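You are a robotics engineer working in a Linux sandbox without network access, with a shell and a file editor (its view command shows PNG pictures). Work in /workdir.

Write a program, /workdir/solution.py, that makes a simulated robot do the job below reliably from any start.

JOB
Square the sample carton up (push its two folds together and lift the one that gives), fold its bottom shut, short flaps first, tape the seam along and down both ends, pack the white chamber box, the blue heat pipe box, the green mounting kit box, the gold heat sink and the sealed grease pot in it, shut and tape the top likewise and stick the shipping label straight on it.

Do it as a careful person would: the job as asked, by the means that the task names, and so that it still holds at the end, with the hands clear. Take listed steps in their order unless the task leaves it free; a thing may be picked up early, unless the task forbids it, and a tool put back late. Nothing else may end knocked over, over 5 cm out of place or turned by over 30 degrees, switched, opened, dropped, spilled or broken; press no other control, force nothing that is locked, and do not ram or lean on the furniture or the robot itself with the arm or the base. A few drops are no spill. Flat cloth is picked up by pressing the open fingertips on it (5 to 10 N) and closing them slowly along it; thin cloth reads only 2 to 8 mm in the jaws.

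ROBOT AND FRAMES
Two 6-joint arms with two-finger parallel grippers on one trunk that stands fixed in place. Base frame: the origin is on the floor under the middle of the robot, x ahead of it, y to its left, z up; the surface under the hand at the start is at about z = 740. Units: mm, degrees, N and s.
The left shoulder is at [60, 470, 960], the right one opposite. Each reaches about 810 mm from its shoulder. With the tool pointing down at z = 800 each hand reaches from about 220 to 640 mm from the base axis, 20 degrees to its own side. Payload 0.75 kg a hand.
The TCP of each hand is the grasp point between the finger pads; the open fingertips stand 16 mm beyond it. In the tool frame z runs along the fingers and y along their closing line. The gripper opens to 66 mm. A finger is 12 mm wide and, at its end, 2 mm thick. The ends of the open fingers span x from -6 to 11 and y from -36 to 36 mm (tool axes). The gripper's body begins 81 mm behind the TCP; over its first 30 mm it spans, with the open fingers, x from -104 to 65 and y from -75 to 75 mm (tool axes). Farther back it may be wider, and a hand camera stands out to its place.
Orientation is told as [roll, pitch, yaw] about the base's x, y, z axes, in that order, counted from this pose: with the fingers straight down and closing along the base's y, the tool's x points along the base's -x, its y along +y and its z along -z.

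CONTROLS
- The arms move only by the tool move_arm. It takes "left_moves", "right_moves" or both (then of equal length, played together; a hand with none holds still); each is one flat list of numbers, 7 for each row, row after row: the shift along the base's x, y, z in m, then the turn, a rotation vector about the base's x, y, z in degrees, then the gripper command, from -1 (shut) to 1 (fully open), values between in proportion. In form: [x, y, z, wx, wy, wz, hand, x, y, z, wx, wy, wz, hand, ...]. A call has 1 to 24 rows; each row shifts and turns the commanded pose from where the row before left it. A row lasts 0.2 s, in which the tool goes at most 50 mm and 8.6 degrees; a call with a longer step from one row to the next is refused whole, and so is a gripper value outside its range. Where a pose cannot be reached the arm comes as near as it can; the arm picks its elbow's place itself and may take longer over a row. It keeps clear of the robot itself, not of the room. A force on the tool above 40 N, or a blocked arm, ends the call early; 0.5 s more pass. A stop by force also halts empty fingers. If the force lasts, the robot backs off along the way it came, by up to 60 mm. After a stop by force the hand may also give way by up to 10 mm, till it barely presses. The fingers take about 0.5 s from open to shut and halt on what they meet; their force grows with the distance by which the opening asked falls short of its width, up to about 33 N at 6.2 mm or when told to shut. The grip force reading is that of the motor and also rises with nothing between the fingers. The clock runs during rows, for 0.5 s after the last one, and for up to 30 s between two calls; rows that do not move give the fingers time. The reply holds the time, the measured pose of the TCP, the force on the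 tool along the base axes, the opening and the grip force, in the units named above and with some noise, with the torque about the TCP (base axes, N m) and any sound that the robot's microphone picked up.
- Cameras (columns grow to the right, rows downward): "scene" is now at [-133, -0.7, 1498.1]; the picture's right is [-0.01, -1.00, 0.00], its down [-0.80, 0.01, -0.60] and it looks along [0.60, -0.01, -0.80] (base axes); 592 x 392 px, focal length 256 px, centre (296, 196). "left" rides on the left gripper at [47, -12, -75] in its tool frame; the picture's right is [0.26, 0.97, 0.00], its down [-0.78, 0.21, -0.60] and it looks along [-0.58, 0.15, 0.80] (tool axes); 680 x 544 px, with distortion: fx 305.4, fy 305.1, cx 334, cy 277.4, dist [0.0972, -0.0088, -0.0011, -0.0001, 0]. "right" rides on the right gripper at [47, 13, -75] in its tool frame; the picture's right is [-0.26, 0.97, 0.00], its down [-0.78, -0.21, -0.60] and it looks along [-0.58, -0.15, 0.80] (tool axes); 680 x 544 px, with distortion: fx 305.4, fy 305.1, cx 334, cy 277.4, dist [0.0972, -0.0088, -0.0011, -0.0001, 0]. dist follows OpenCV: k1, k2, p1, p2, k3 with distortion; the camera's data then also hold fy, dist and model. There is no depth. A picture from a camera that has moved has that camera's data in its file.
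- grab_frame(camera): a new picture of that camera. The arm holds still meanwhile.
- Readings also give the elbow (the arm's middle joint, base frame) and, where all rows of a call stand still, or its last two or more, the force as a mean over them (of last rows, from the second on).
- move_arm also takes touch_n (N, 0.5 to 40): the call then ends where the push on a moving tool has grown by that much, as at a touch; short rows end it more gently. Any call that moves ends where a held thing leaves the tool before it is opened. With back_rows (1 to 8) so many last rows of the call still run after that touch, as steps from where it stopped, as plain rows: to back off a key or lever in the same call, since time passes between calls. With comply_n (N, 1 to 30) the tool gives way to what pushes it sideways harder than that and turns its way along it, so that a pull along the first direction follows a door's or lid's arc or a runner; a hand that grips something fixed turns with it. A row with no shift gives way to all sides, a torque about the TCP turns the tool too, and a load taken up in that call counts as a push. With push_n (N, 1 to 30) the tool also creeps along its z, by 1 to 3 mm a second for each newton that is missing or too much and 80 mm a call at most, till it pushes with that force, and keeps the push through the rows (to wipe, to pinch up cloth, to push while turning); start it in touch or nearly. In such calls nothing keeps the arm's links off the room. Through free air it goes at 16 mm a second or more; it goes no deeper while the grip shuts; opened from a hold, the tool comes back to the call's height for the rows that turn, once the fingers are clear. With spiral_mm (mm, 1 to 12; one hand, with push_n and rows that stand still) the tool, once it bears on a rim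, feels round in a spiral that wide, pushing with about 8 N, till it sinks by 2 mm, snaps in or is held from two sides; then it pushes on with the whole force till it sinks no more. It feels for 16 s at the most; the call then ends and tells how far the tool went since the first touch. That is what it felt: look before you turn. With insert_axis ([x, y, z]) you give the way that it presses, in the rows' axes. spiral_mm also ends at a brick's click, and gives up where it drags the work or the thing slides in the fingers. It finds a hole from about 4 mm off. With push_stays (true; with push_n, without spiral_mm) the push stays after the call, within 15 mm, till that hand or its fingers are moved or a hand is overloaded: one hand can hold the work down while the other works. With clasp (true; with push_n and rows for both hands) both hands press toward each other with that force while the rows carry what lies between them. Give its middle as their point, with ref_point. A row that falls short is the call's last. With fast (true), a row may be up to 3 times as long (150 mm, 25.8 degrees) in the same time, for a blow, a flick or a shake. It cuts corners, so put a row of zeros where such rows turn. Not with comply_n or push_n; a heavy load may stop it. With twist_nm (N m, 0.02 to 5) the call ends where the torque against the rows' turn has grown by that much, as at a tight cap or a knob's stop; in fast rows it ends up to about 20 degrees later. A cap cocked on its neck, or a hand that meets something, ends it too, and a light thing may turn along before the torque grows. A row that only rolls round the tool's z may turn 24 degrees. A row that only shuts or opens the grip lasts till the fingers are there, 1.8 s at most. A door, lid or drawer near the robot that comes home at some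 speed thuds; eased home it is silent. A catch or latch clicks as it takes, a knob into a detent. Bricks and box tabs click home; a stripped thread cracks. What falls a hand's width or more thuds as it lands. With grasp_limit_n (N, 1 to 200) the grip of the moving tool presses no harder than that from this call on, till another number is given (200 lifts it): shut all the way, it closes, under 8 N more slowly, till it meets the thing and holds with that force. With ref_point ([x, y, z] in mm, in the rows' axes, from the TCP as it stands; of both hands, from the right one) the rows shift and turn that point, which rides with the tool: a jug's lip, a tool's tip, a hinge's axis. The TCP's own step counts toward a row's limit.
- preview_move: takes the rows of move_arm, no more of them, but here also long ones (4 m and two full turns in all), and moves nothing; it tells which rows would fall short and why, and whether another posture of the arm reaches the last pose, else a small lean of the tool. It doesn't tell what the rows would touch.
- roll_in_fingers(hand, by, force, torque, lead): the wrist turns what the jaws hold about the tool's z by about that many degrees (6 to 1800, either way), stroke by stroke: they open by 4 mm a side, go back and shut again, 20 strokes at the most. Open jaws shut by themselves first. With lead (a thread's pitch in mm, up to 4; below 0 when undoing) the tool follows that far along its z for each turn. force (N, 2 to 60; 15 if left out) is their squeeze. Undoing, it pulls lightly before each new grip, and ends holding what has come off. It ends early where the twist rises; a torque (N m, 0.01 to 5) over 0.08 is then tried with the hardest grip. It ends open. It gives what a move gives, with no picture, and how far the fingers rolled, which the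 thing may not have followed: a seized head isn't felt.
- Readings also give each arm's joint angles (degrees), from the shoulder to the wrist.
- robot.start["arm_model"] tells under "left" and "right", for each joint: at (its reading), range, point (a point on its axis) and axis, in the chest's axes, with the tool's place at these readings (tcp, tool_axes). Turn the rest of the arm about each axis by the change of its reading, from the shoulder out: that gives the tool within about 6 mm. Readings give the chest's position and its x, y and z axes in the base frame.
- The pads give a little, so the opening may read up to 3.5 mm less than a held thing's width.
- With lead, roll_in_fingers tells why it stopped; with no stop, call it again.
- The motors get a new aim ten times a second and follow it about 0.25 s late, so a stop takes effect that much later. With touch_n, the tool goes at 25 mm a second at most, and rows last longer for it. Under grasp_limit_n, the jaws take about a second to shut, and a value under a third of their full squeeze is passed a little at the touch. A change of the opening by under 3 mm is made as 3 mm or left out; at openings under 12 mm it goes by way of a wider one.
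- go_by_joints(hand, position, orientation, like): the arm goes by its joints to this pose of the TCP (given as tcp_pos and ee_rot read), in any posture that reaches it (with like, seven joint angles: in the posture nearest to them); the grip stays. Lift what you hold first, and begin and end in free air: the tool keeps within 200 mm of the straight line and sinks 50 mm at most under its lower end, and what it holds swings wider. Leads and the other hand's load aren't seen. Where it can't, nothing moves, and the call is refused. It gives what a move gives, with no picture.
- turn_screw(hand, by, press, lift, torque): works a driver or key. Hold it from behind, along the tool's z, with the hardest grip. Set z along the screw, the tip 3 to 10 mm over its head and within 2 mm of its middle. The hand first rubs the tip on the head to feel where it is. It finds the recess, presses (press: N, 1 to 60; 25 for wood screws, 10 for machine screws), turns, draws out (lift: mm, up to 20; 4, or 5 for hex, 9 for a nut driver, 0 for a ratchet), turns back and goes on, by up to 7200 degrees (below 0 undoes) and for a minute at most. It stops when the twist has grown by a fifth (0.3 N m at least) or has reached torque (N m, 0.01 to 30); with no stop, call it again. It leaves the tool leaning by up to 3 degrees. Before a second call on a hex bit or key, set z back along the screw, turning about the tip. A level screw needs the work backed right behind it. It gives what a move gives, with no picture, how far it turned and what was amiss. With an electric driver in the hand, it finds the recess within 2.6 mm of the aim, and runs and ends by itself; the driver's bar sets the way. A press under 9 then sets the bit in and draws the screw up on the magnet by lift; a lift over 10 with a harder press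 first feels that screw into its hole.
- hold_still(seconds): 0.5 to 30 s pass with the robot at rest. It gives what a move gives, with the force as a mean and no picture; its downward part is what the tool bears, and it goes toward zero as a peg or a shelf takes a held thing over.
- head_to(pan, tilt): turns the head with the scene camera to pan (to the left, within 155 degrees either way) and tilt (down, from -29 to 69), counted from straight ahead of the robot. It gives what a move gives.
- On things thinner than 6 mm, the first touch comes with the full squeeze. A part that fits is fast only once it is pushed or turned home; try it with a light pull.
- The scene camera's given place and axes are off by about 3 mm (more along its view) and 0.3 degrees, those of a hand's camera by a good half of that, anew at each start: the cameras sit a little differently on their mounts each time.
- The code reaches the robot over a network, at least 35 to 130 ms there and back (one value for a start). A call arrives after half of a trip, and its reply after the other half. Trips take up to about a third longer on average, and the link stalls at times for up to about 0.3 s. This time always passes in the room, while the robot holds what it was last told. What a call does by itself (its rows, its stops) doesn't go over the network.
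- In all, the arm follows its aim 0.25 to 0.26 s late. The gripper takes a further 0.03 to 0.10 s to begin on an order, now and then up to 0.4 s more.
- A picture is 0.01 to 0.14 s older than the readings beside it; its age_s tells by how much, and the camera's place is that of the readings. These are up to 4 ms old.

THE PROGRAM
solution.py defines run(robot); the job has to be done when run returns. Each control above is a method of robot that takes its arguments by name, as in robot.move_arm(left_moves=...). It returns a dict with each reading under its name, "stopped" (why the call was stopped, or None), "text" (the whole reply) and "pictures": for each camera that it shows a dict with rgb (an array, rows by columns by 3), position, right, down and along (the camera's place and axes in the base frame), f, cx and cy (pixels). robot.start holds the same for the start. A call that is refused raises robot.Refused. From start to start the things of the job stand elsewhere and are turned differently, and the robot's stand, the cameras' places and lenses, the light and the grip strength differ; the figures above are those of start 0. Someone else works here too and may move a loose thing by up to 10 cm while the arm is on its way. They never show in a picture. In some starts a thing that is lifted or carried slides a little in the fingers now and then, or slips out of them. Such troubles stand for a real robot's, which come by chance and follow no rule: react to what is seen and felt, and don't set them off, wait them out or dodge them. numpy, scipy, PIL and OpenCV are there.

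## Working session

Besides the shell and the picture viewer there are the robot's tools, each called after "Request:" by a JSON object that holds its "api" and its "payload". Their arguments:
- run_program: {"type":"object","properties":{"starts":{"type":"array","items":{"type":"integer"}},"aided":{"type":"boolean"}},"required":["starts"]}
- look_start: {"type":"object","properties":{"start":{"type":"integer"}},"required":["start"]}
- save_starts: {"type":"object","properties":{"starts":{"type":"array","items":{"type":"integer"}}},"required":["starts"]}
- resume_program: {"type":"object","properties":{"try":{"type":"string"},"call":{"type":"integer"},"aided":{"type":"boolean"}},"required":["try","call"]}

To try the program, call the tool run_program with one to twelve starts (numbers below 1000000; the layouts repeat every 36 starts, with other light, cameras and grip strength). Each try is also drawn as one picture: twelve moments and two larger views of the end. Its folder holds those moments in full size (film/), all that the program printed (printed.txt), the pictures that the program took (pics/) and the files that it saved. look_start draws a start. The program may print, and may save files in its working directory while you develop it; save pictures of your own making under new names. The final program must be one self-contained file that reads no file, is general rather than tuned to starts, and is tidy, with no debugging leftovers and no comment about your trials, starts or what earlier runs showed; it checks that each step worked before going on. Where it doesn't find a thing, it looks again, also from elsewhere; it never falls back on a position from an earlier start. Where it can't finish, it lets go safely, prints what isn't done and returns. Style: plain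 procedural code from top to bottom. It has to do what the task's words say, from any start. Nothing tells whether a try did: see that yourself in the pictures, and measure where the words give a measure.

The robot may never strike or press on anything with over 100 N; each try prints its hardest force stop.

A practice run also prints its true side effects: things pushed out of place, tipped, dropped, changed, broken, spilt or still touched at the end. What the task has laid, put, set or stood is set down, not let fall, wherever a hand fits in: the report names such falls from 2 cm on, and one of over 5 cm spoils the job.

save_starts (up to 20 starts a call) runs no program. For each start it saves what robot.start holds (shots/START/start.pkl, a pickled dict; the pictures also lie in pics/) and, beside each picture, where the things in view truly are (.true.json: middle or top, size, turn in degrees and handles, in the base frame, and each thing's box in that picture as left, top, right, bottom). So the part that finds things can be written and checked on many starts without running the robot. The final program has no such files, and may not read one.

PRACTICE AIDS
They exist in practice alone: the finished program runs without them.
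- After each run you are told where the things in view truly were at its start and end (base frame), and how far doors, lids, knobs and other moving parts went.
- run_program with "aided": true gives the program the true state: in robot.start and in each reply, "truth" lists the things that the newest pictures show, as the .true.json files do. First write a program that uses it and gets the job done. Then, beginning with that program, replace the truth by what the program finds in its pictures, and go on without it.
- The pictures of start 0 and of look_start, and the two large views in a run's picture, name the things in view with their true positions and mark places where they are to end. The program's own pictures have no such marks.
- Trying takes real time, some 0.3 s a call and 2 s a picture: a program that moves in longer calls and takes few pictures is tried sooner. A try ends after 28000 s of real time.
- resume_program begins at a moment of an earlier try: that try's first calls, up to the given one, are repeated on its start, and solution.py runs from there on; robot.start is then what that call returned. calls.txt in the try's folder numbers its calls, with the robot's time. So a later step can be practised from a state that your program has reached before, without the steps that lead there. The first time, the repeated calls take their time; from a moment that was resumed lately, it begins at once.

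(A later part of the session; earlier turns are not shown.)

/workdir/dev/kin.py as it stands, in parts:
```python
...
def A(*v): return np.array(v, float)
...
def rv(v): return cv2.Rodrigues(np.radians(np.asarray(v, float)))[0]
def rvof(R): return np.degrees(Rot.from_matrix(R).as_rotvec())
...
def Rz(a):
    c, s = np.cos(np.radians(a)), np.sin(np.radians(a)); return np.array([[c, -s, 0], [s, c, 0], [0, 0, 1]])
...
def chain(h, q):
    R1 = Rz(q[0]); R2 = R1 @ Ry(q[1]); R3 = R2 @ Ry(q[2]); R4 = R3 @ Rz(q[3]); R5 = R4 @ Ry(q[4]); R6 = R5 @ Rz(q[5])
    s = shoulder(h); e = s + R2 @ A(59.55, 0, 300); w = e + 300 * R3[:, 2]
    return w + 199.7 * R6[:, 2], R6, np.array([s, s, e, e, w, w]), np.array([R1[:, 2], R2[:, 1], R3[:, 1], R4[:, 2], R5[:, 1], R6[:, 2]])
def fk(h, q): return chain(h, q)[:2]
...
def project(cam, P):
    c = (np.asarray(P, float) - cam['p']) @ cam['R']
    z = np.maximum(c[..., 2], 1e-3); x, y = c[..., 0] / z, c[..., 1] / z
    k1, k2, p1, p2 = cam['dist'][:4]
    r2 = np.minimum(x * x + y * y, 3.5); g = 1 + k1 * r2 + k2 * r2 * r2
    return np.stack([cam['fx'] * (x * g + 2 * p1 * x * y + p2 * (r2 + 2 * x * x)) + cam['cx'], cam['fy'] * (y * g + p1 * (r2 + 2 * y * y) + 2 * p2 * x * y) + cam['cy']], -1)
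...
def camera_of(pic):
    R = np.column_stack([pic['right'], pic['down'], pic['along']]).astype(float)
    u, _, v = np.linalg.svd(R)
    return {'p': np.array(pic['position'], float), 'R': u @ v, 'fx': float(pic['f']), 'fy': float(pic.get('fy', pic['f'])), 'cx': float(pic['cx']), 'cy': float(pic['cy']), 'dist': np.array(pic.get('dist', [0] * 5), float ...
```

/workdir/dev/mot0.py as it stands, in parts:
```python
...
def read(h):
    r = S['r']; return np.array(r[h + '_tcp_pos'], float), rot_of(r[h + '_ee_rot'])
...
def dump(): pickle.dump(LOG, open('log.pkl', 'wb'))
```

View /workdir/v/m0.png

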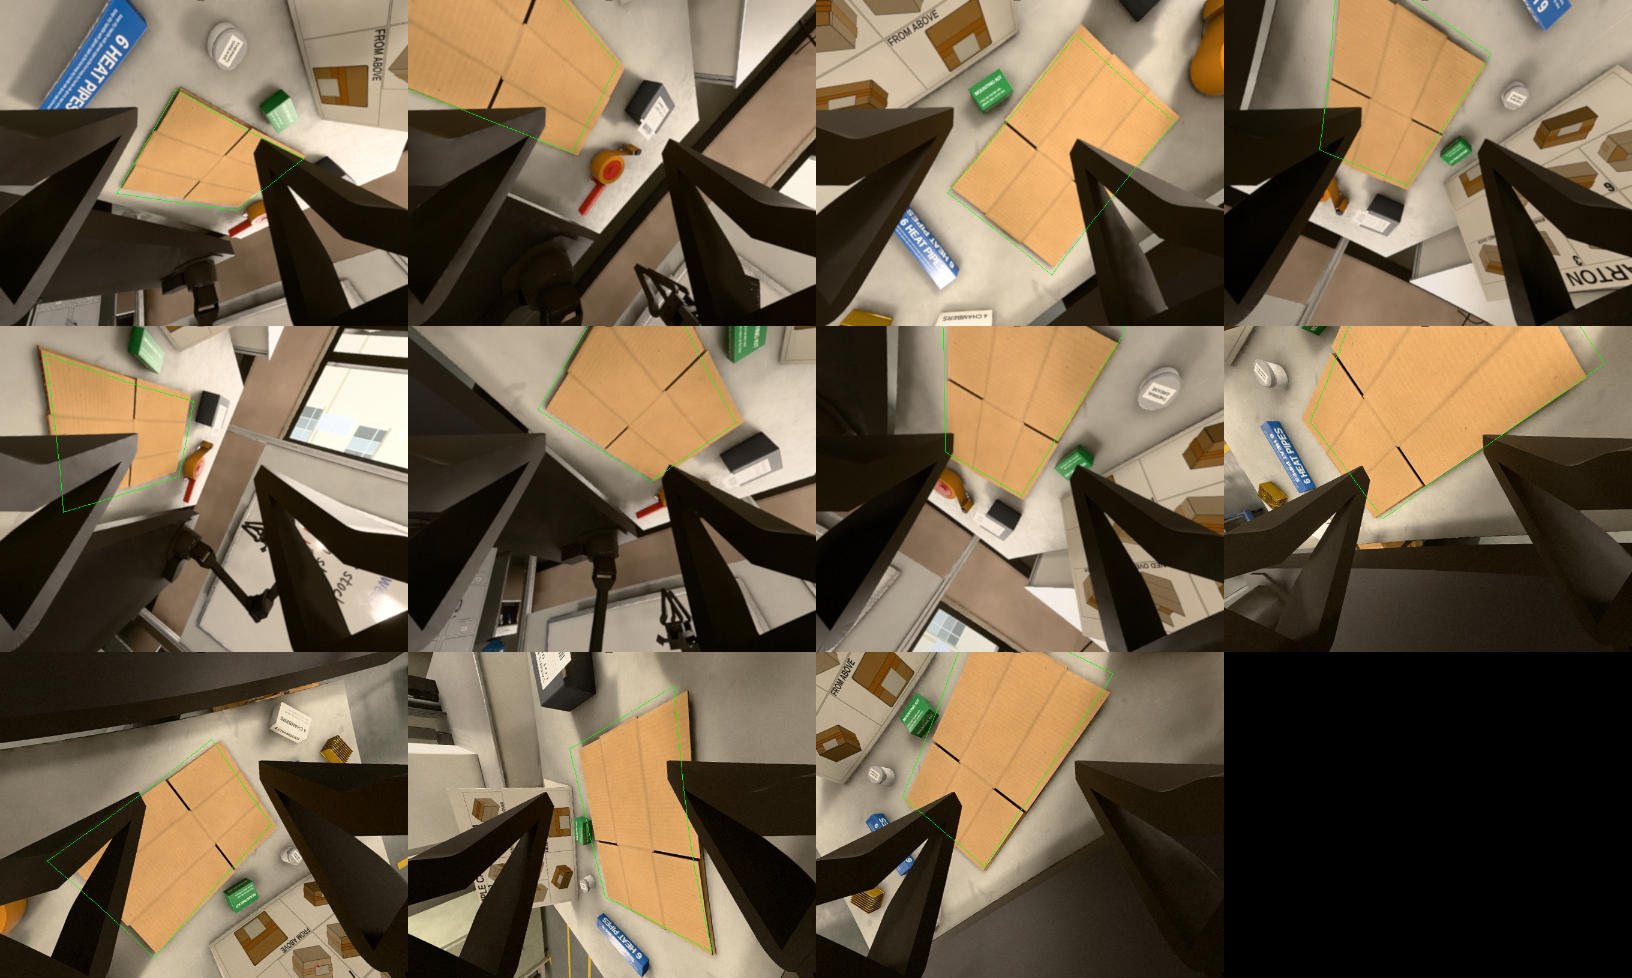

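```bash
cd /workdir/dev; cat > vis.py <<'EOF'
from scipy.ndimage import map_coordinates
TABLE = 740.0
LONG, WIDE, CARD, FLAP = 240.0, 170.0, 3.9, 86.3
HALF = (50.7, 46.8, 50.7, 46.8)
def carton_boards(angle, flaps):
    """Walls and flaps as (middle, axes, half sizes). Carton frame: x along the first long wall, z from bottom to top."""
    u = A(np.cos(np.radians(angle)), np.sin(np.radians(angle)), 0)
    ex, ez = A(1, 0, 0), A(0, 0, 1)
    boards = []
    lift = CARD * max(0.0, u[0]) / 2
    for i, (along, mid, length) in enumerate(((ex, -u * WIDE / 2 - A(0, lift, 0), LONG), (u, ex * LONG / 2 - A(0, lift, 0), WIDE), (-ex, u * WIDE / 2 + A(0, lift, 0), LONG), (-u, -ex * LONG / 2 + A(0, lift, 0), WIDE))):
        inward = np.cross(ez, along)
        boards.append((mid, np.column_stack([along, inward, ez]), A(length / 2 + (0 if angle < 30 else CARD / 2), CARD / 2, HALF[i])))
        for end, sign in enumerate((-1, 1)):
            a = np.radians(flaps[end][i]); out = sign * ez * np.cos(a) + inward * np.sin(a)
            boards.append((mid + sign * ez * HALF[i] + out * FLAP / 2, np.column_stack([along, np.cross(out, along), out]), A(length / 2 - CARD, CARD / 2, FLAP / 2)))
    return boards
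def placed(boards, p, R): return [(p + R @ c, R @ B, s) for c, B, s in boards]
def edge_marks(boards, gap):
    marks = []
    for i, (c, B, s) in enumerate(boards):
        for k in range(3):
            if s[k] < 5: continue
            n = max(2, int(2 * s[k] / gap))
            for a in (-1, 1):
                for b in (-1, 1):
                    v = np.zeros((n, 5)); v[:, 0] = i; v[:, 1] = k
                    v[:, 2 + k] = (np.arange(n) + 0.5) / n * 2 - 1; v[:, 2 + (k + 1) % 3] = a; v[:, 2 + (k + 2) % 3] = b
                    marks.append(v)
    return np.vstack(marks)
def mark_points(boards, marks):
    C, B, H = (np.array(v) for v in zip(*boards)); i = marks[:, 0].astype(int)
    return C[i] + np.einsum('nij,nj->ni', B[i], H[i] * marks[:, 2:]), B[i, :, marks[:, 1].astype(int)]
def first_hit(boards, origin, D):
    C, B, H = (np.array(v) for v in zip(*boards))
    o = np.einsum('bij,bi->bj', B, origin - C)[:, None]; d = np.einsum('bij,ni->bnj', B, D); d[np.abs(d) < 1e-9] = 1e-9
    t1, t2 = (-H[:, None] - o) / d, (H[:, None] - o) / d
    lo, hi = np.minimum(t1, t2).max(2), np.maximum(t1, t2).min(2)
    lo = np.where((lo <= hi) & (lo > 0), lo, np.inf)
    return lo.min(0), lo.argmin(0)
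def prepare(cam):
    f = cv2.GaussianBlur(cam['rgb'].astype(np.float32), (0, 0), 0.7)
    r, b, light = f[..., 0], f[..., 2], f.max(2)
    grey = (light > 90) & (light < 248) & (r < 1.45 * b) & (b < 1.3 * r)
    cast = np.median(r[grey] / b[grey]) if grey.sum() > 100 else 1.1
    cam['warm'] = r - cast * b
    cam['share'] = cam['warm'] / (r + 12)
    cam['light'] = light
    cam['dark'] = 0.3 * np.percentile(light, 90)
    return cam
def outline(cam, boards, marks):
    P, T = mark_points(boards, marks); D = P - cam['p']; far = np.linalg.norm(D, axis=1, keepdims=True)
    uv = project(cam, P); h, w = cam['light'].shape
    keep = (uv[:, 0] > 3) & (uv[:, 0] < w - 4) & (uv[:, 1] > 3) & (uv[:, 1] < h - 4) & (D @ cam['R'][:, 2] > 0.45 * far[:, 0])
    P, T, D, far, uv, marks = P[keep], T[keep], D[keep], far[keep], uv[keep], marks[keep]
    N = np.cross(D / far, T); size = np.linalg.norm(N, axis=1, keepdims=True); N = N / np.maximum(size, 1e-6)
    hit = [np.isfinite(first_hit(boards, cam['p'], D + N * s)[0]) for s in (0.25, -0.25, 6, -6)]
    N = N * np.where(hit[0], -1, 1)[:, None]
    keep = (hit[0] != hit[1]) & np.where(hit[0], ~hit[3], ~hit[2]) & (size[:, 0] > 0.25)
    t = project(cam, P + T) - uv; n = np.column_stack([t[:, 1], -t[:, 0]]); n /= np.linalg.norm(n, axis=1, keepdims=True) + 1e-9
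    n *= np.sign(((project(cam, P + N) - uv) * n).sum(1))[:, None]
    return marks[keep], uv[keep], n[keep]
def find_edges(cam, uv, n, reach):
    s = np.arange(-reach - 4, reach + 4.1, 0.5); at = uv[:, None] + n[:, None] * s[:, None]
    warm, share, light = (map_coordinates(cam[k], [at[..., 1], at[..., 0]], order=1, mode='constant', cval=0) for k in ('warm', 'share', 'light'))
    m = len(s); i = np.arange(8, m - 8)
    good = (share[:, i - 5] > 0.22) & (share[:, i - 8] > 0.22) & (share[:, i + 7] < 0.6 * share[:, i - 6]) & (share[:, i + 7] < 0.25) & (light[:, i + 7] > cam['dark']) & (warm[:, i - 5] > 12)
    drop = warm[:, i - 2] - warm[:, i + 2]
    score = np.where(good, drop * (1 - 0.3 * np.abs(s[i]) / reach), 0)
    k = np.clip(score.argmax(1), 1, len(i) - 2); row = np.arange(len(uv))
    a, b, c = drop[row, k - 1], drop[row, k], drop[row, k + 1]
    ok = (score[row, k] > 4) & (b >= a) & (b >= c)
    return ok, s[i][k] + 0.25 * (a - c) / np.minimum(a - 2 * b + c, -1e-6)
def fit_outline(scene, x0, spread, reaches, gap=14, start=None):
    """scene(x) gives the cameras and the boards; x is fitted so that the outline lies on the card's edge."""
    x = np.array(x0 if start is None else start, float); spread = np.asarray(spread, float)
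    marks = edge_marks(scene(x)[1], gap)
    for reach in reaches:
        cams, boards = scene(x); found = []; total = 0
        for cam in cams:
            m, uv, n = outline(cam, boards, marks); total += len(m)
            ok, s = find_edges(cam, uv, n, reach) if len(m) else (np.zeros(0, bool), np.zeros(0))
            found.append((m[ok], (uv + n * s[:, None])[ok], n[ok]))
        def miss(x):
            cams, boards = scene(x)
            return np.concatenate([((project(cam, mark_points(boards, m)[0]) - uv) * n).sum(1) for cam, (m, uv, n) in zip(cams, found)])
        e = miss(x)
        if len(e) < 8: return x, 0, 9.0, total
        J = np.column_stack([(miss(x + d) - e) / 0.01 for d in np.diag(spread) * 0.01]); step = np.zeros(len(x)); soft = max(0.6, reach / 4)
        for _ in range(6):
            w = 1 / (1 + ((e + J @ step) / soft) ** 2) / (2 * soft) ** 2
            step = np.linalg.solve(J.T @ (J * w[:, None]) + np.eye(len(x)), -J.T @ (w * e) - (x - x0) / spread)
        x = x + step * spread
    e = miss(x)
    return x, int((np.abs(e) < 1.5).sum()), float(np.median(np.abs(e))), total
def flat_pose(x, y, yaw):
    R = Rz(yaw) @ np.array([[1, 0, 0], [0, 0, 1], [0, 1, 0]], float)
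    return A(x, y, TABLE + 6.9), R
EOF
cat > dv.py <<'EOF'
import json,glob,re,sys
for f in ('kin','vis'): exec(open(f'/workdir/dev/{f}.py').read())
def load(f):
    j=json.load(open(f[:-4]+'.json')); j['rgb']=cv2.imread(f)[:,:,::-1]; return prepare(camera_of(j))
def truth(st):
    T={}
    for c in ('scene','left','right'):
        for t in json.load(open(f'/workdir/shots/{st%36}/pics/000_{c}.true.json'))['things']: T[t['name']]=t
    return T
def draw(cam,boards,sc=1,reach=3):
    im=cv2.resize(cam['rgb'][:,:,::-1],None,fx=sc,fy=sc)
    m,uv,n=outline(cam,boards,edge_marks(boards,8))
    if len(m):
        ok,s=find_edges(cam,uv,n,reach)
        for u,o in zip(uv,ok): cv2.circle(im,tuple(np.round((u+0.5)*sc-0.5).astype(int)),1,(0,255,0) if o else (0,0,255),-1)
    return im
def sheet(name,ims,cols):
    ims=list(ims); h=max(i.shape[0] for i in ims); w=max(i.shape[1] for i in ims)
    ims=[cv2.copyMakeBorder(i,0,h-i.shape[0],0,w-i.shape[1],0) for i in ims]
    while len(ims)%cols: ims.append(ims[0]*0)
    cv2.imwrite(f'/workdir/v/{name}.png',np.vstack([np.hstack(ims[i:i+cols]) for i in range(0,len(ims),cols)]))
np.set_printoptions(suppress=True,linewidth=200,precision=2)
EOF
cat > calfit.py <<'EOF'
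from dv import *
res={}
for run,st in (('005_start0',0),('005_start5',5)):
    T=truth(st)
    c=np.array(T['sample carton']['centre']); d=np.array(T['sample carton back wall']['pivot'])-c; yaw=np.degrees(np.arctan2(d[1],d[0]))
    mid=c+Rz(yaw)@A(85,0,0)
    boards=placed(carton_boards(2,np.zeros((2,4))),*flat_pose(mid[0],mid[1],yaw))
    fs=sorted(glob.glob(f'/workdir/runs/{run}/pics/*t.png'))[2:]
    lines=open(f'/workdir/runs/{run}/printed.txt').read().splitlines(); lines=[l for l in lines if ' t=' in l]
    out=[]
    for f,l in zip(fs,lines):
        cam=load(f); h=l.split()[1]; assert h in f
        q=np.array(re.search(r'q \[(.*?)\]',l).group(1).split(),float)
        def scene(x): return [dict(cam,p=cam['p']+x[:3],R=rv(x[3:])@cam['R'])],boards
        x,n,e,tot=fit_outline(scene,np.zeros(6),[10,10,10,4,4,4],[40,30,20,10,5,3,3],gap=8)
        print(st,h,q,x,n,tot,round(e,2))
        res.setdefault((st,h),[]).append((q,{k:cam[k] for k in ('p','R')},x,n,e,f))
        out.append(draw(scene(x)[0][0],boards,0.6))
    sheet(f'm{st}',out[::4],4)
pickle.dump(res,open('cal.pkl','wb'))
EOF
time timeout 200 python3 calfit.py | head -48
```

```text
0 left [-39.3  18.5 101.1 -40.1  55.6 -13.3] [ 1.34  1.85  1.75 -0.04  1.11 -0.41] 105 171 0.05
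0 left [-25.   28.4  70.9 -16.2  68.2 122.3] [ 5.01  2.2   0.49 -0.45  1.97 -0.5 ] 110 166 0.08
0 left [-62.2  -4.1 118.8  11.6  23.   77. ] [ 4.04  2.64 -1.73  1.65  0.95  0.8 ] 70 111 0.06
0 left [-82.6  24.2  65.3  32.4  78.4  45. ] [ 4.02  0.19 -3.18  2.09  0.59  1.18] 98 151 0.08
0 left [-60.   24.5  66.3  42.9   4.6  97.5] [ 0.46  0.94 -0.68  1.66 -0.06  1.4 ] 30 60 0.05
0 left [-68.1  45.1  14.1  22.2  88.5  75.6] [ 2.38  1.69 -2.99  1.69  1.17  0.07] 59 96 0.07
0 left [-67.   44.7  14.8  20.1  89.   74.8] [ 2.49  2.5  -2.47  1.67  1.08 -0.07] 63 97 0.05
0 left [-66.9  45.1  13.7  20.   90.2  74.8] [ 2.95  2.67 -2.67  1.61  1.25 -0.04] 66 97 0.06
0 left [-66.9  44.8  14.3  20.   89.9  73.6] [ 1.5   1.36 -2.63  1.69  1.08 -0.06] 64 97 0.06
0 left [-49.4  33.8  52.3   6.3  57.1 174.9] [ 9.13  0.1  -5.11  1.38  2.38 -0.15] 78 165 0.14
0 left [-65.6  40.3  16.1  17.7 101.4  97.8] [ 1.15 -4.97 -2.    2.09  1.22 -0.1 ] 83 144 0.09
0 left [-65.8  41.   14.6  17.7 102.1  97.9] [ 2.47 -4.92 -1.93  2.14  1.36 -0.12] 79 143 0.09
0 left [-44.7  45.2  13.5  -7.5 115.8  12. ] [ 3.72  1.91  2.48  1.38  1.51 -0.81] 109 155 0.08
0 left [-44.8  44.2  16.   -7.1 114.6  12.5] [ 3.79  1.93  3.14  1.36  1.43 -0.79] 106 155 0.08
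0 left [-44.8  44.8  14.9  -7.1 115.4  12.4] [ 2.55  1.77  2.68  1.43  1.36 -0.78] 100 156 0.08
0 left [-21.5 -17.5 120.  -48.3  23.4 173.9] [ 5.48 -0.06 -0.79 -0.77  1.36 -1.12] 130 235 0.05
0 left [-28.3  26.5  65.  -32.9  89.6  -0.1] [ 5.74  3.13  4.25 -0.06  1.53 -1.06] 102 160 0.09
0 left [-19.9  -9.1 115.6 -60.8  38.4 175. ] [ 4.63 -1.29  2.92 -1.04  0.89 -1.28] 132 234 0.08
0 left [-21.5  -6.1 112.  -57.3  38.7 175.3] [ 4.87 -0.27  1.7  -1.03  1.14 -1.23] 143 228 0.09
0 left [-21.6  -6.  111.4 -56.6  38.5 175.4] [ 4.13 -0.98  2.13 -0.93  0.97 -1.3 ] 142 228 0.08
0 left [-22.   -5.9 110.5 -54.7  38.5 175.3] [ 5.02 -0.52  1.57 -0.97  1.18 -1.25] 145 228 0.09
0 left [-40.8  13.6  71.6 -14.7  81.6  94.5] [ 2.38  0.06  1.45  0.5   1.6  -0.62] 97 141 0.07
0 left [-41.7  43.4  26.    5.9  75.6 175. ] [ 9.64  1.08 -6.96  0.92  2.77 -0.56] 95 167 0.1
0 left [ 10.8  17.1  77.4 -40.3  90.    2.9] [-1.46  0.99  0.31 -1.32 -0.02 -1.05] 47 63 0.06
0 left [-17.2  50.2  33.7 -44.5  96.8  62.5] [ 5.77  4.78  0.98 -0.77  1.23 -1.31] 87 115 0.08
0 left [-32.4  49.8  16.9 -27.1 107.5  23.4] [ 2.17  4.45  2.55  0.83  1.09 -1.28] 119 179 0.08
0 right [39.5 17.3 67.5 32.1 91.8 94.5] [-3.29 -3.72 -2.1  -1.48 -0.91  1.5 ] 80 168 0.14
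0 right [ 58.9  33.7  49.6   0.1  75.7 103.4] [ 2.38 -3.66  3.09 -1.47 -0.57  0.79] 97 169 0.14
0 right [  8.6  18.4  60.7  12.6 105.3 -84.1] [-1.73  1.64  4.2  -2.13  0.66  0.88] 125 167 0.09
0 right [  39.9  -13.9  129.8   -1.    33.9 -128.2] [-0.62  0.74 -0.22 -1.92 -0.6   1.73] 110 182 0.13
0 right [ 34.   17.7  62.2  -4.5  98.5 -88.7] [-2.59  1.59  4.94 -2.29 -0.25  0.54] 95 165 0.09
0 right [ 72.  -18.7 133.7 -49.2  81.  -13.6] [ 0.64  1.18  2.72 -1.2  -1.89  0.51] 95 160 0.08
0 right [ 87.5  26.9  95.1 -52.2  81.9  27.8] [ 0.63  0.08  2.75 -0.45 -2.2   0.91] 65 108 0.08
0 right [26.8 14.8 78.  40.7 98.6 29.8] [-3.44 -2.22 -1.21 -1.55 -0.59  2.01] 85 166 0.1
0 right [ 9.4  9.8 96.2 53.1 94.6 -2.3] [-3.83  0.86 -0.63 -1.43 -0.22  2.53] 136 211 0.11
0 right [ 43.3 -30.  146.8  32.2  27.3 -76.2] [-0.7  -2.11  0.93 -1.46 -0.28  2.32] 66 92 0.07
0 right [ 36.8  -8.  133.4  15.7  30.4 -33.8] [-0.97 -0.34  0.03 -1.6  -0.08  2.32] 73 143 0.12
0 right [ 76.4  -7.4 132.4 -52.2  71.1   1.7] [ 2.02  0.8   3.68 -0.99 -1.89  0.9 ] 101 170 0.1
0 right [  37.5   -4.7   98.3   -5.6   64.5 -104.9] [-3.04 -1.49  1.56 -2.03 -0.75  0.93] 84 143 0.12
0 right [ 19.8 -18.  129.1  53.3  59.4  46.8] [-4.17  1.64 -2.63 -1.33 -0.37  2.62] 92 164 0.11
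0 right [ 58.9 -40.3 132.4 -22.2  62.3 -90.3] [ 1.2  -1.34  1.95 -1.95 -1.26  0.42] 83 136 0.14
0 right [ 75.3  -7.3 113.8 -37.   72.9 -65.9] [ 0.81 -2.27  3.89 -1.12 -1.86  0.64] 90 141 0.09
0 right [  51.7   38.9   25.9  -10.4  116.  -119.4] [ 0.94 -4.72  5.52 -1.61 -0.22 -0.15] 90 114 0.08
0 right [  22.1   -1.    96.8   16.5    7.5 -174.4] [-0.7   1.67  0.04 -0.06  0.54  1.81] 49 120 0.1
0 right [  24.6   13.2   80.1   16.8   -8.8 -175.9] [0. 0. 0. 0. 0. 0.] 0 0 9.0
5 left [-82.5  24.3  65.3  32.6  77.9  44.6] [-0.45  2.73 -1.19 -0.07  1.18 -0.23] 91 108 0.07
5 left [ -7.5  36.6  64.7 -25.3 102.1  34.9] [ 2.04  1.32  1.77 -1.52 -0.04 -0.12] 89 169 0.06
5 left [ -39.3   26.6   67.7  -56.2   63.2 -109.3] [ 3.15 -2.45  4.24 -0.77  0.35 -0.2 ] 87 167 0.12Exception ignored on flushing sys.stdout:
BrokenPipeError: [Errno 32] Broken pipe

real	0m11.711s
user	0m11.542s
sys	0m0.181s
```

```bash
cd /workdir/dev; timeout 200 python3 calfit.py > /tmp/o.txt; cat > calmod.py <<'EOF'
from dv import *
res=pickle.load(open('cal.pkl','rb'))
def grav(h,q):
    p,R,P,Ax=chain(h,q)
    # lumps: (first joint carrying it, place, kg)
    L=[(1,(P[1]+P[2])/2,0.8),(2,P[2]+0.35*(P[4]-P[2]),0.32),(3,P[2]+0.85*(P[4]-P[2]),0.42),(5,p-R@A(15,0,115),0.75)]
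    return np.array([sum(np.cross((c-P[j])/1000,A(0,0,-9.81*m))@Ax[j] for k,c,m in L if k>=j) for j in range(6)])
for key,D in res.items():
    st,h=key; D=[d for d in D if d[3]>55 and d[4]<0.3]
    G=np.array([grav(h,d[0]) for d in D])
    def err(x,mode):
        out=[]
        for (q,cam,m,n,e,f),g in zip(D,G):
            dq=x[:6]+x[6:12]*g*('c' in mode)+x[12:18]*np.tanh(g/0.03)*('b' in mode)
            p0,R0=fk(h,q); p,R=fk(h,q+dq)
            if 'm' in mode: p=p+R@x[18:21]; R=R@rv(x[21:24])
            cp=p+R@R0.T@(cam['p']-p0); cR=R@R0.T@cam['R']
            tp=cam['p']+m[:3]; tR=rv(m[3:])@cam['R']
            out.append(np.r_[tp-cp-x[24:27],rvof(tR@cR.T)*5])
        return np.array(out)
    for mode in ('','m','cm','bm','cbm'):
        s=least_squares(lambda x:np.r_[err(x,mode).ravel(),x[:18]/5,x[18:21]/1.5,x[21:24]/0.2,x[24:]/0.5],np.zeros(27),loss='soft_l1')
        e=err(s.x,mode)
        print(key,len(D),mode.ljust(3),'rms mm %.2f deg %.2f'%(e[:,:3].std(),e[:,3:].std()/5),'off',s.x[:6],'c',s.x[7:12] if 'c' in mode else '','b',s.x[13:18] if 'b' in mode else '',s.x[18:24] if mode=='cbm' else '')
    print('  torque range',G.min(0),G.max(0))
    tcp=np.array([fk(h,d[0]+s.x[:6]+s.x[6:12]*g+s.x[12:18]*np.tanh(g/.03))[0]-fk(h,d[0])[0] for d,g in zip(D,G)]); print('  tcp err',tcp.mean(0),tcp.std(0))
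EOF
time timeout 500 python3 calmod.py
```

```text
(0, 'left') 24     rms mm 1.88 deg 0.31 off [ 0.39  0.94 -0.77 -0.75  1.79  0.6 ] c  b  
(0, 'left') 24 m   rms mm 1.70 deg 0.22 off [ 0.5   1.21 -0.96 -0.91  2.02  0.68] c  b  
(0, 'left') 24 cm  rms mm 1.72 deg 0.20 off [ 0.44  1.27 -1.72 -0.8   1.85  0.66] c [-0.    0.19 -0.78  0.75  0.5 ] b  
(0, 'left') 24 bm  rms mm 1.71 deg 0.21 off [ 0.46  0.62 -0.49 -0.86 -0.01  0.66] c  b [ 0.62 -0.49 -0.13  2.01  0.02] 
(0, 'left') 24 cbm rms mm 1.72 deg 0.20 off [ 0.44  0.63 -0.92 -0.78  1.18  0.66] c [ 0.    0.22 -1.07  0.67  0.32] b [ 0.63 -0.92  0.08  0.69  0.01] [ 0.4   0.21 -3.92 -0.41  0.03  0.  ]
  torque range [ 0.    3.35  3.19 -0.25  0.05 -0.06] [0.   8.56 3.97 0.5  0.43 0.09]
  tcp err [ 0.35  1.47 -6.7 ] [1.35 2.59 3.42]
(0, 'right') 17     rms mm 1.58 deg 0.16 off [ 0.63 -0.42 -0.13 -1.81  1.42 -0.33] c  b  
(0, 'right') 17 m   rms mm 1.42 deg 0.16 off [ 0.63 -0.47 -0.08 -1.82  1.38 -0.34] c  b  
(0, 'right') 17 cm  rms mm 1.38 deg 0.16 off [ 0.65 -0.13  0.64 -1.85  1.31 -0.32] c [-0.05 -0.21  0.02  0.02 -2.57] b  
(0, 'right') 17 bm  rms mm 1.42 deg 0.16 off [ 0.65 -0.23 -0.01 -1.83  1.32 -0.33] c  b [-0.23 -0.01  0.03 -0.01 -0.1 ] 
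(0, 'right') 17 cbm rms mm 1.39 deg 0.16 off [ 0.64 -0.07  0.31 -1.84  1.31 -0.32] c [-0.05 -0.2   0.04  0.34 -3.32] b [-0.07  0.31 -0.   -0.07  0.06] [-1.19  0.6   0.9   0.    0.05 -0.  ]
  torque range [ 0.    1.1   3.   -0.49 -0.22 -0.09] [0.   7.77 3.85 0.43 0.32 0.09]
  tcp err [-2.83 -2.39  2.8 ] [3.04 1.56 3.34]
(5, 'left') 26     rms mm 1.46 deg 0.15 off [ 0.17  0.08 -0.3  -1.28  0.12  0.52] c  b  
(5, 'left') 26 m   rms mm 1.23 deg 0.13 off [ 0.2   0.18 -0.39 -1.24  0.14  0.56] c  b  
(5, 'left') 26 cm  rms mm 1.22 deg 0.12 off [ 0.16 -0.06 -0.18 -1.17  0.13  0.51] c [ 0.03 -0.05 -0.2   0.08 -0.71] b  
(5, 'left') 26 bm  rms mm 1.23 deg 0.12 off [ 0.19  0.1  -0.2  -1.18  0.13  0.56] c  b [ 0.1  -0.2  -0.07 -0.01 -0.04] 
(5, 'left') 26 cbm rms mm 1.23 deg 0.12 off [ 0.16 -0.03 -0.09 -1.17  0.14  0.52] c [ 0.03 -0.05 -0.12  0.25 -0.73] b [-0.03 -0.09 -0.03 -0.03  0.  ] [ 1.01 -1.2  -0.83 -0.02 -0.13  0.  ]
  torque range [ 0.    1.59  2.42 -0.41 -0.31 -0.09] [0.   8.19 3.89 0.53 0.3  0.08]
  tcp err [ 0.79 -1.79  2.58] [1.67 0.79 2.04]
(5, 'right') 12     rms mm 3.82 deg 0.28 off [ 0.33  0.15 -0.2  -0.93  0.84 -2.1 ] c  b  
(5, 'right') 12 m   rms mm 3.91 deg 0.28 off [ 0.3   0.36 -0.32 -0.93  0.81 -2.11] c  b  
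(5, 'right') 12 cm  rms mm 3.84 deg 0.24 off [ 0.4  -0.09 -0.94 -0.97  0.76 -1.96] c [ 0.05  0.22  0.25 -0.54 -1.46] b  
(5, 'right') 12 bm  rms mm 3.90 deg 0.26 off [ 0.34  0.17 -0.14 -0.94  0.7  -2.06] c  b [ 0.17 -0.14  0.04 -0.17 -0.06] 
(5, 'right') 12 cbm rms mm 3.86 deg 0.24 off [ 0.39 -0.03 -0.5  -0.98  0.75 -2.01] c [ 0.05  0.23  0.83 -0.68 -4.37] b [-0.03 -0.5  -0.2   0.04  0.23] [ 0.92  0.93 -1.44 -0.1   0.02 -0.  ]
  torque range [ 0.    1.81  3.21 -0.49 -0.35 -0.07] [0.   8.82 4.09 0.32 0.37 0.09]
  tcp err [-1.52  0.04 -0.25] [1.76 0.46 1.36]
real	0m14.095s
user	0m14.222s
sys	0m0.056s
```

```bash
cd /workdir
cd dev; cat > t.py <<'EOF'
from dv import *
off=A(0.63,-0.42,-0.13,-1.81,1.42,-0.33)
Q={13:[-2.5,-18.1,132.3,0.8,65.1,-3.0],16:[-2.2,5.1,118.8,0.9,56.4,-2.8],18:[15.2,9.3,117.8,-1.2,53.0,105.6],20:[13.4,20.5,105.2,-1.2,54.1,104.4],23:[18.0,27.9,88.8,-1.3,64.2,153.6],25:[11.4,25.5,95.8,-0.7,61.9,175.2]}
cams={}
for k,q in Q.items():
    c=load('/workdir/runs/004_start0/pics/%03d_right.png'%k); p0,R0=fk('right',A(*q)); p,R=fk('right',A(*q)+off)
    c['p']=p+R@R0.T@(c['p']-p0); c['R']=R@R0.T@c['R']; cams[k]=c
def ortho(c,z,o,yaw,xr,yr,sc):
    X,Y=np.meshgrid(np.arange(xr[0],xr[1],1/sc),np.arange(yr[1],yr[0],-1/sc))
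    P=np.stack([X,Y,X*0],-1)@Rz(yaw).T+A(o[0],o[1],z); uv=project(c,P).astype(np.float32)
    im=cv2.remap(c['rgb'][:,:,::-1].copy(),uv[...,0],uv[...,1],cv2.INTER_CUBIC); im=(255*(im/255.)**0.7).astype(np.uint8)
    for x in range(xr[0],xr[1],20):
        u=int((x-xr[0])*sc); im[::4,u]=(255,255,0); cv2.putText(im,str(x),(u+1,10),0,0.35,(255,0,0))
    for y in range(yr[1],yr[0],-20):
        v=int((yr[1]-y)*sc); im[v,::4]=(255,255,0); cv2.putText(im,str(y),(0,v+10),0,0.35,(255,0,0))
    return im
if __name__=='__main__':
    o=(369,-481); a=(10,(-180,180),(-80,80),2.6)
    sheet('m',[ortho(cams[13],794,o,*a),ortho(cams[13],780,o,*a),ortho(cams[16],794,o,*a),ortho(cams[16],742,o,*a),ortho(cams[20],794,o,*a),ortho(cams[13],742,o,*a),
    ortho(cams[16],815,(605,-424),13,(-180,180),(-80,80),2.6),ortho(cams[13],815,(605,-424),13,(-180,180),(-80,80),2.6)],2)
EOF
timeout 100 python3 t.py
```

```text
(no output)
```

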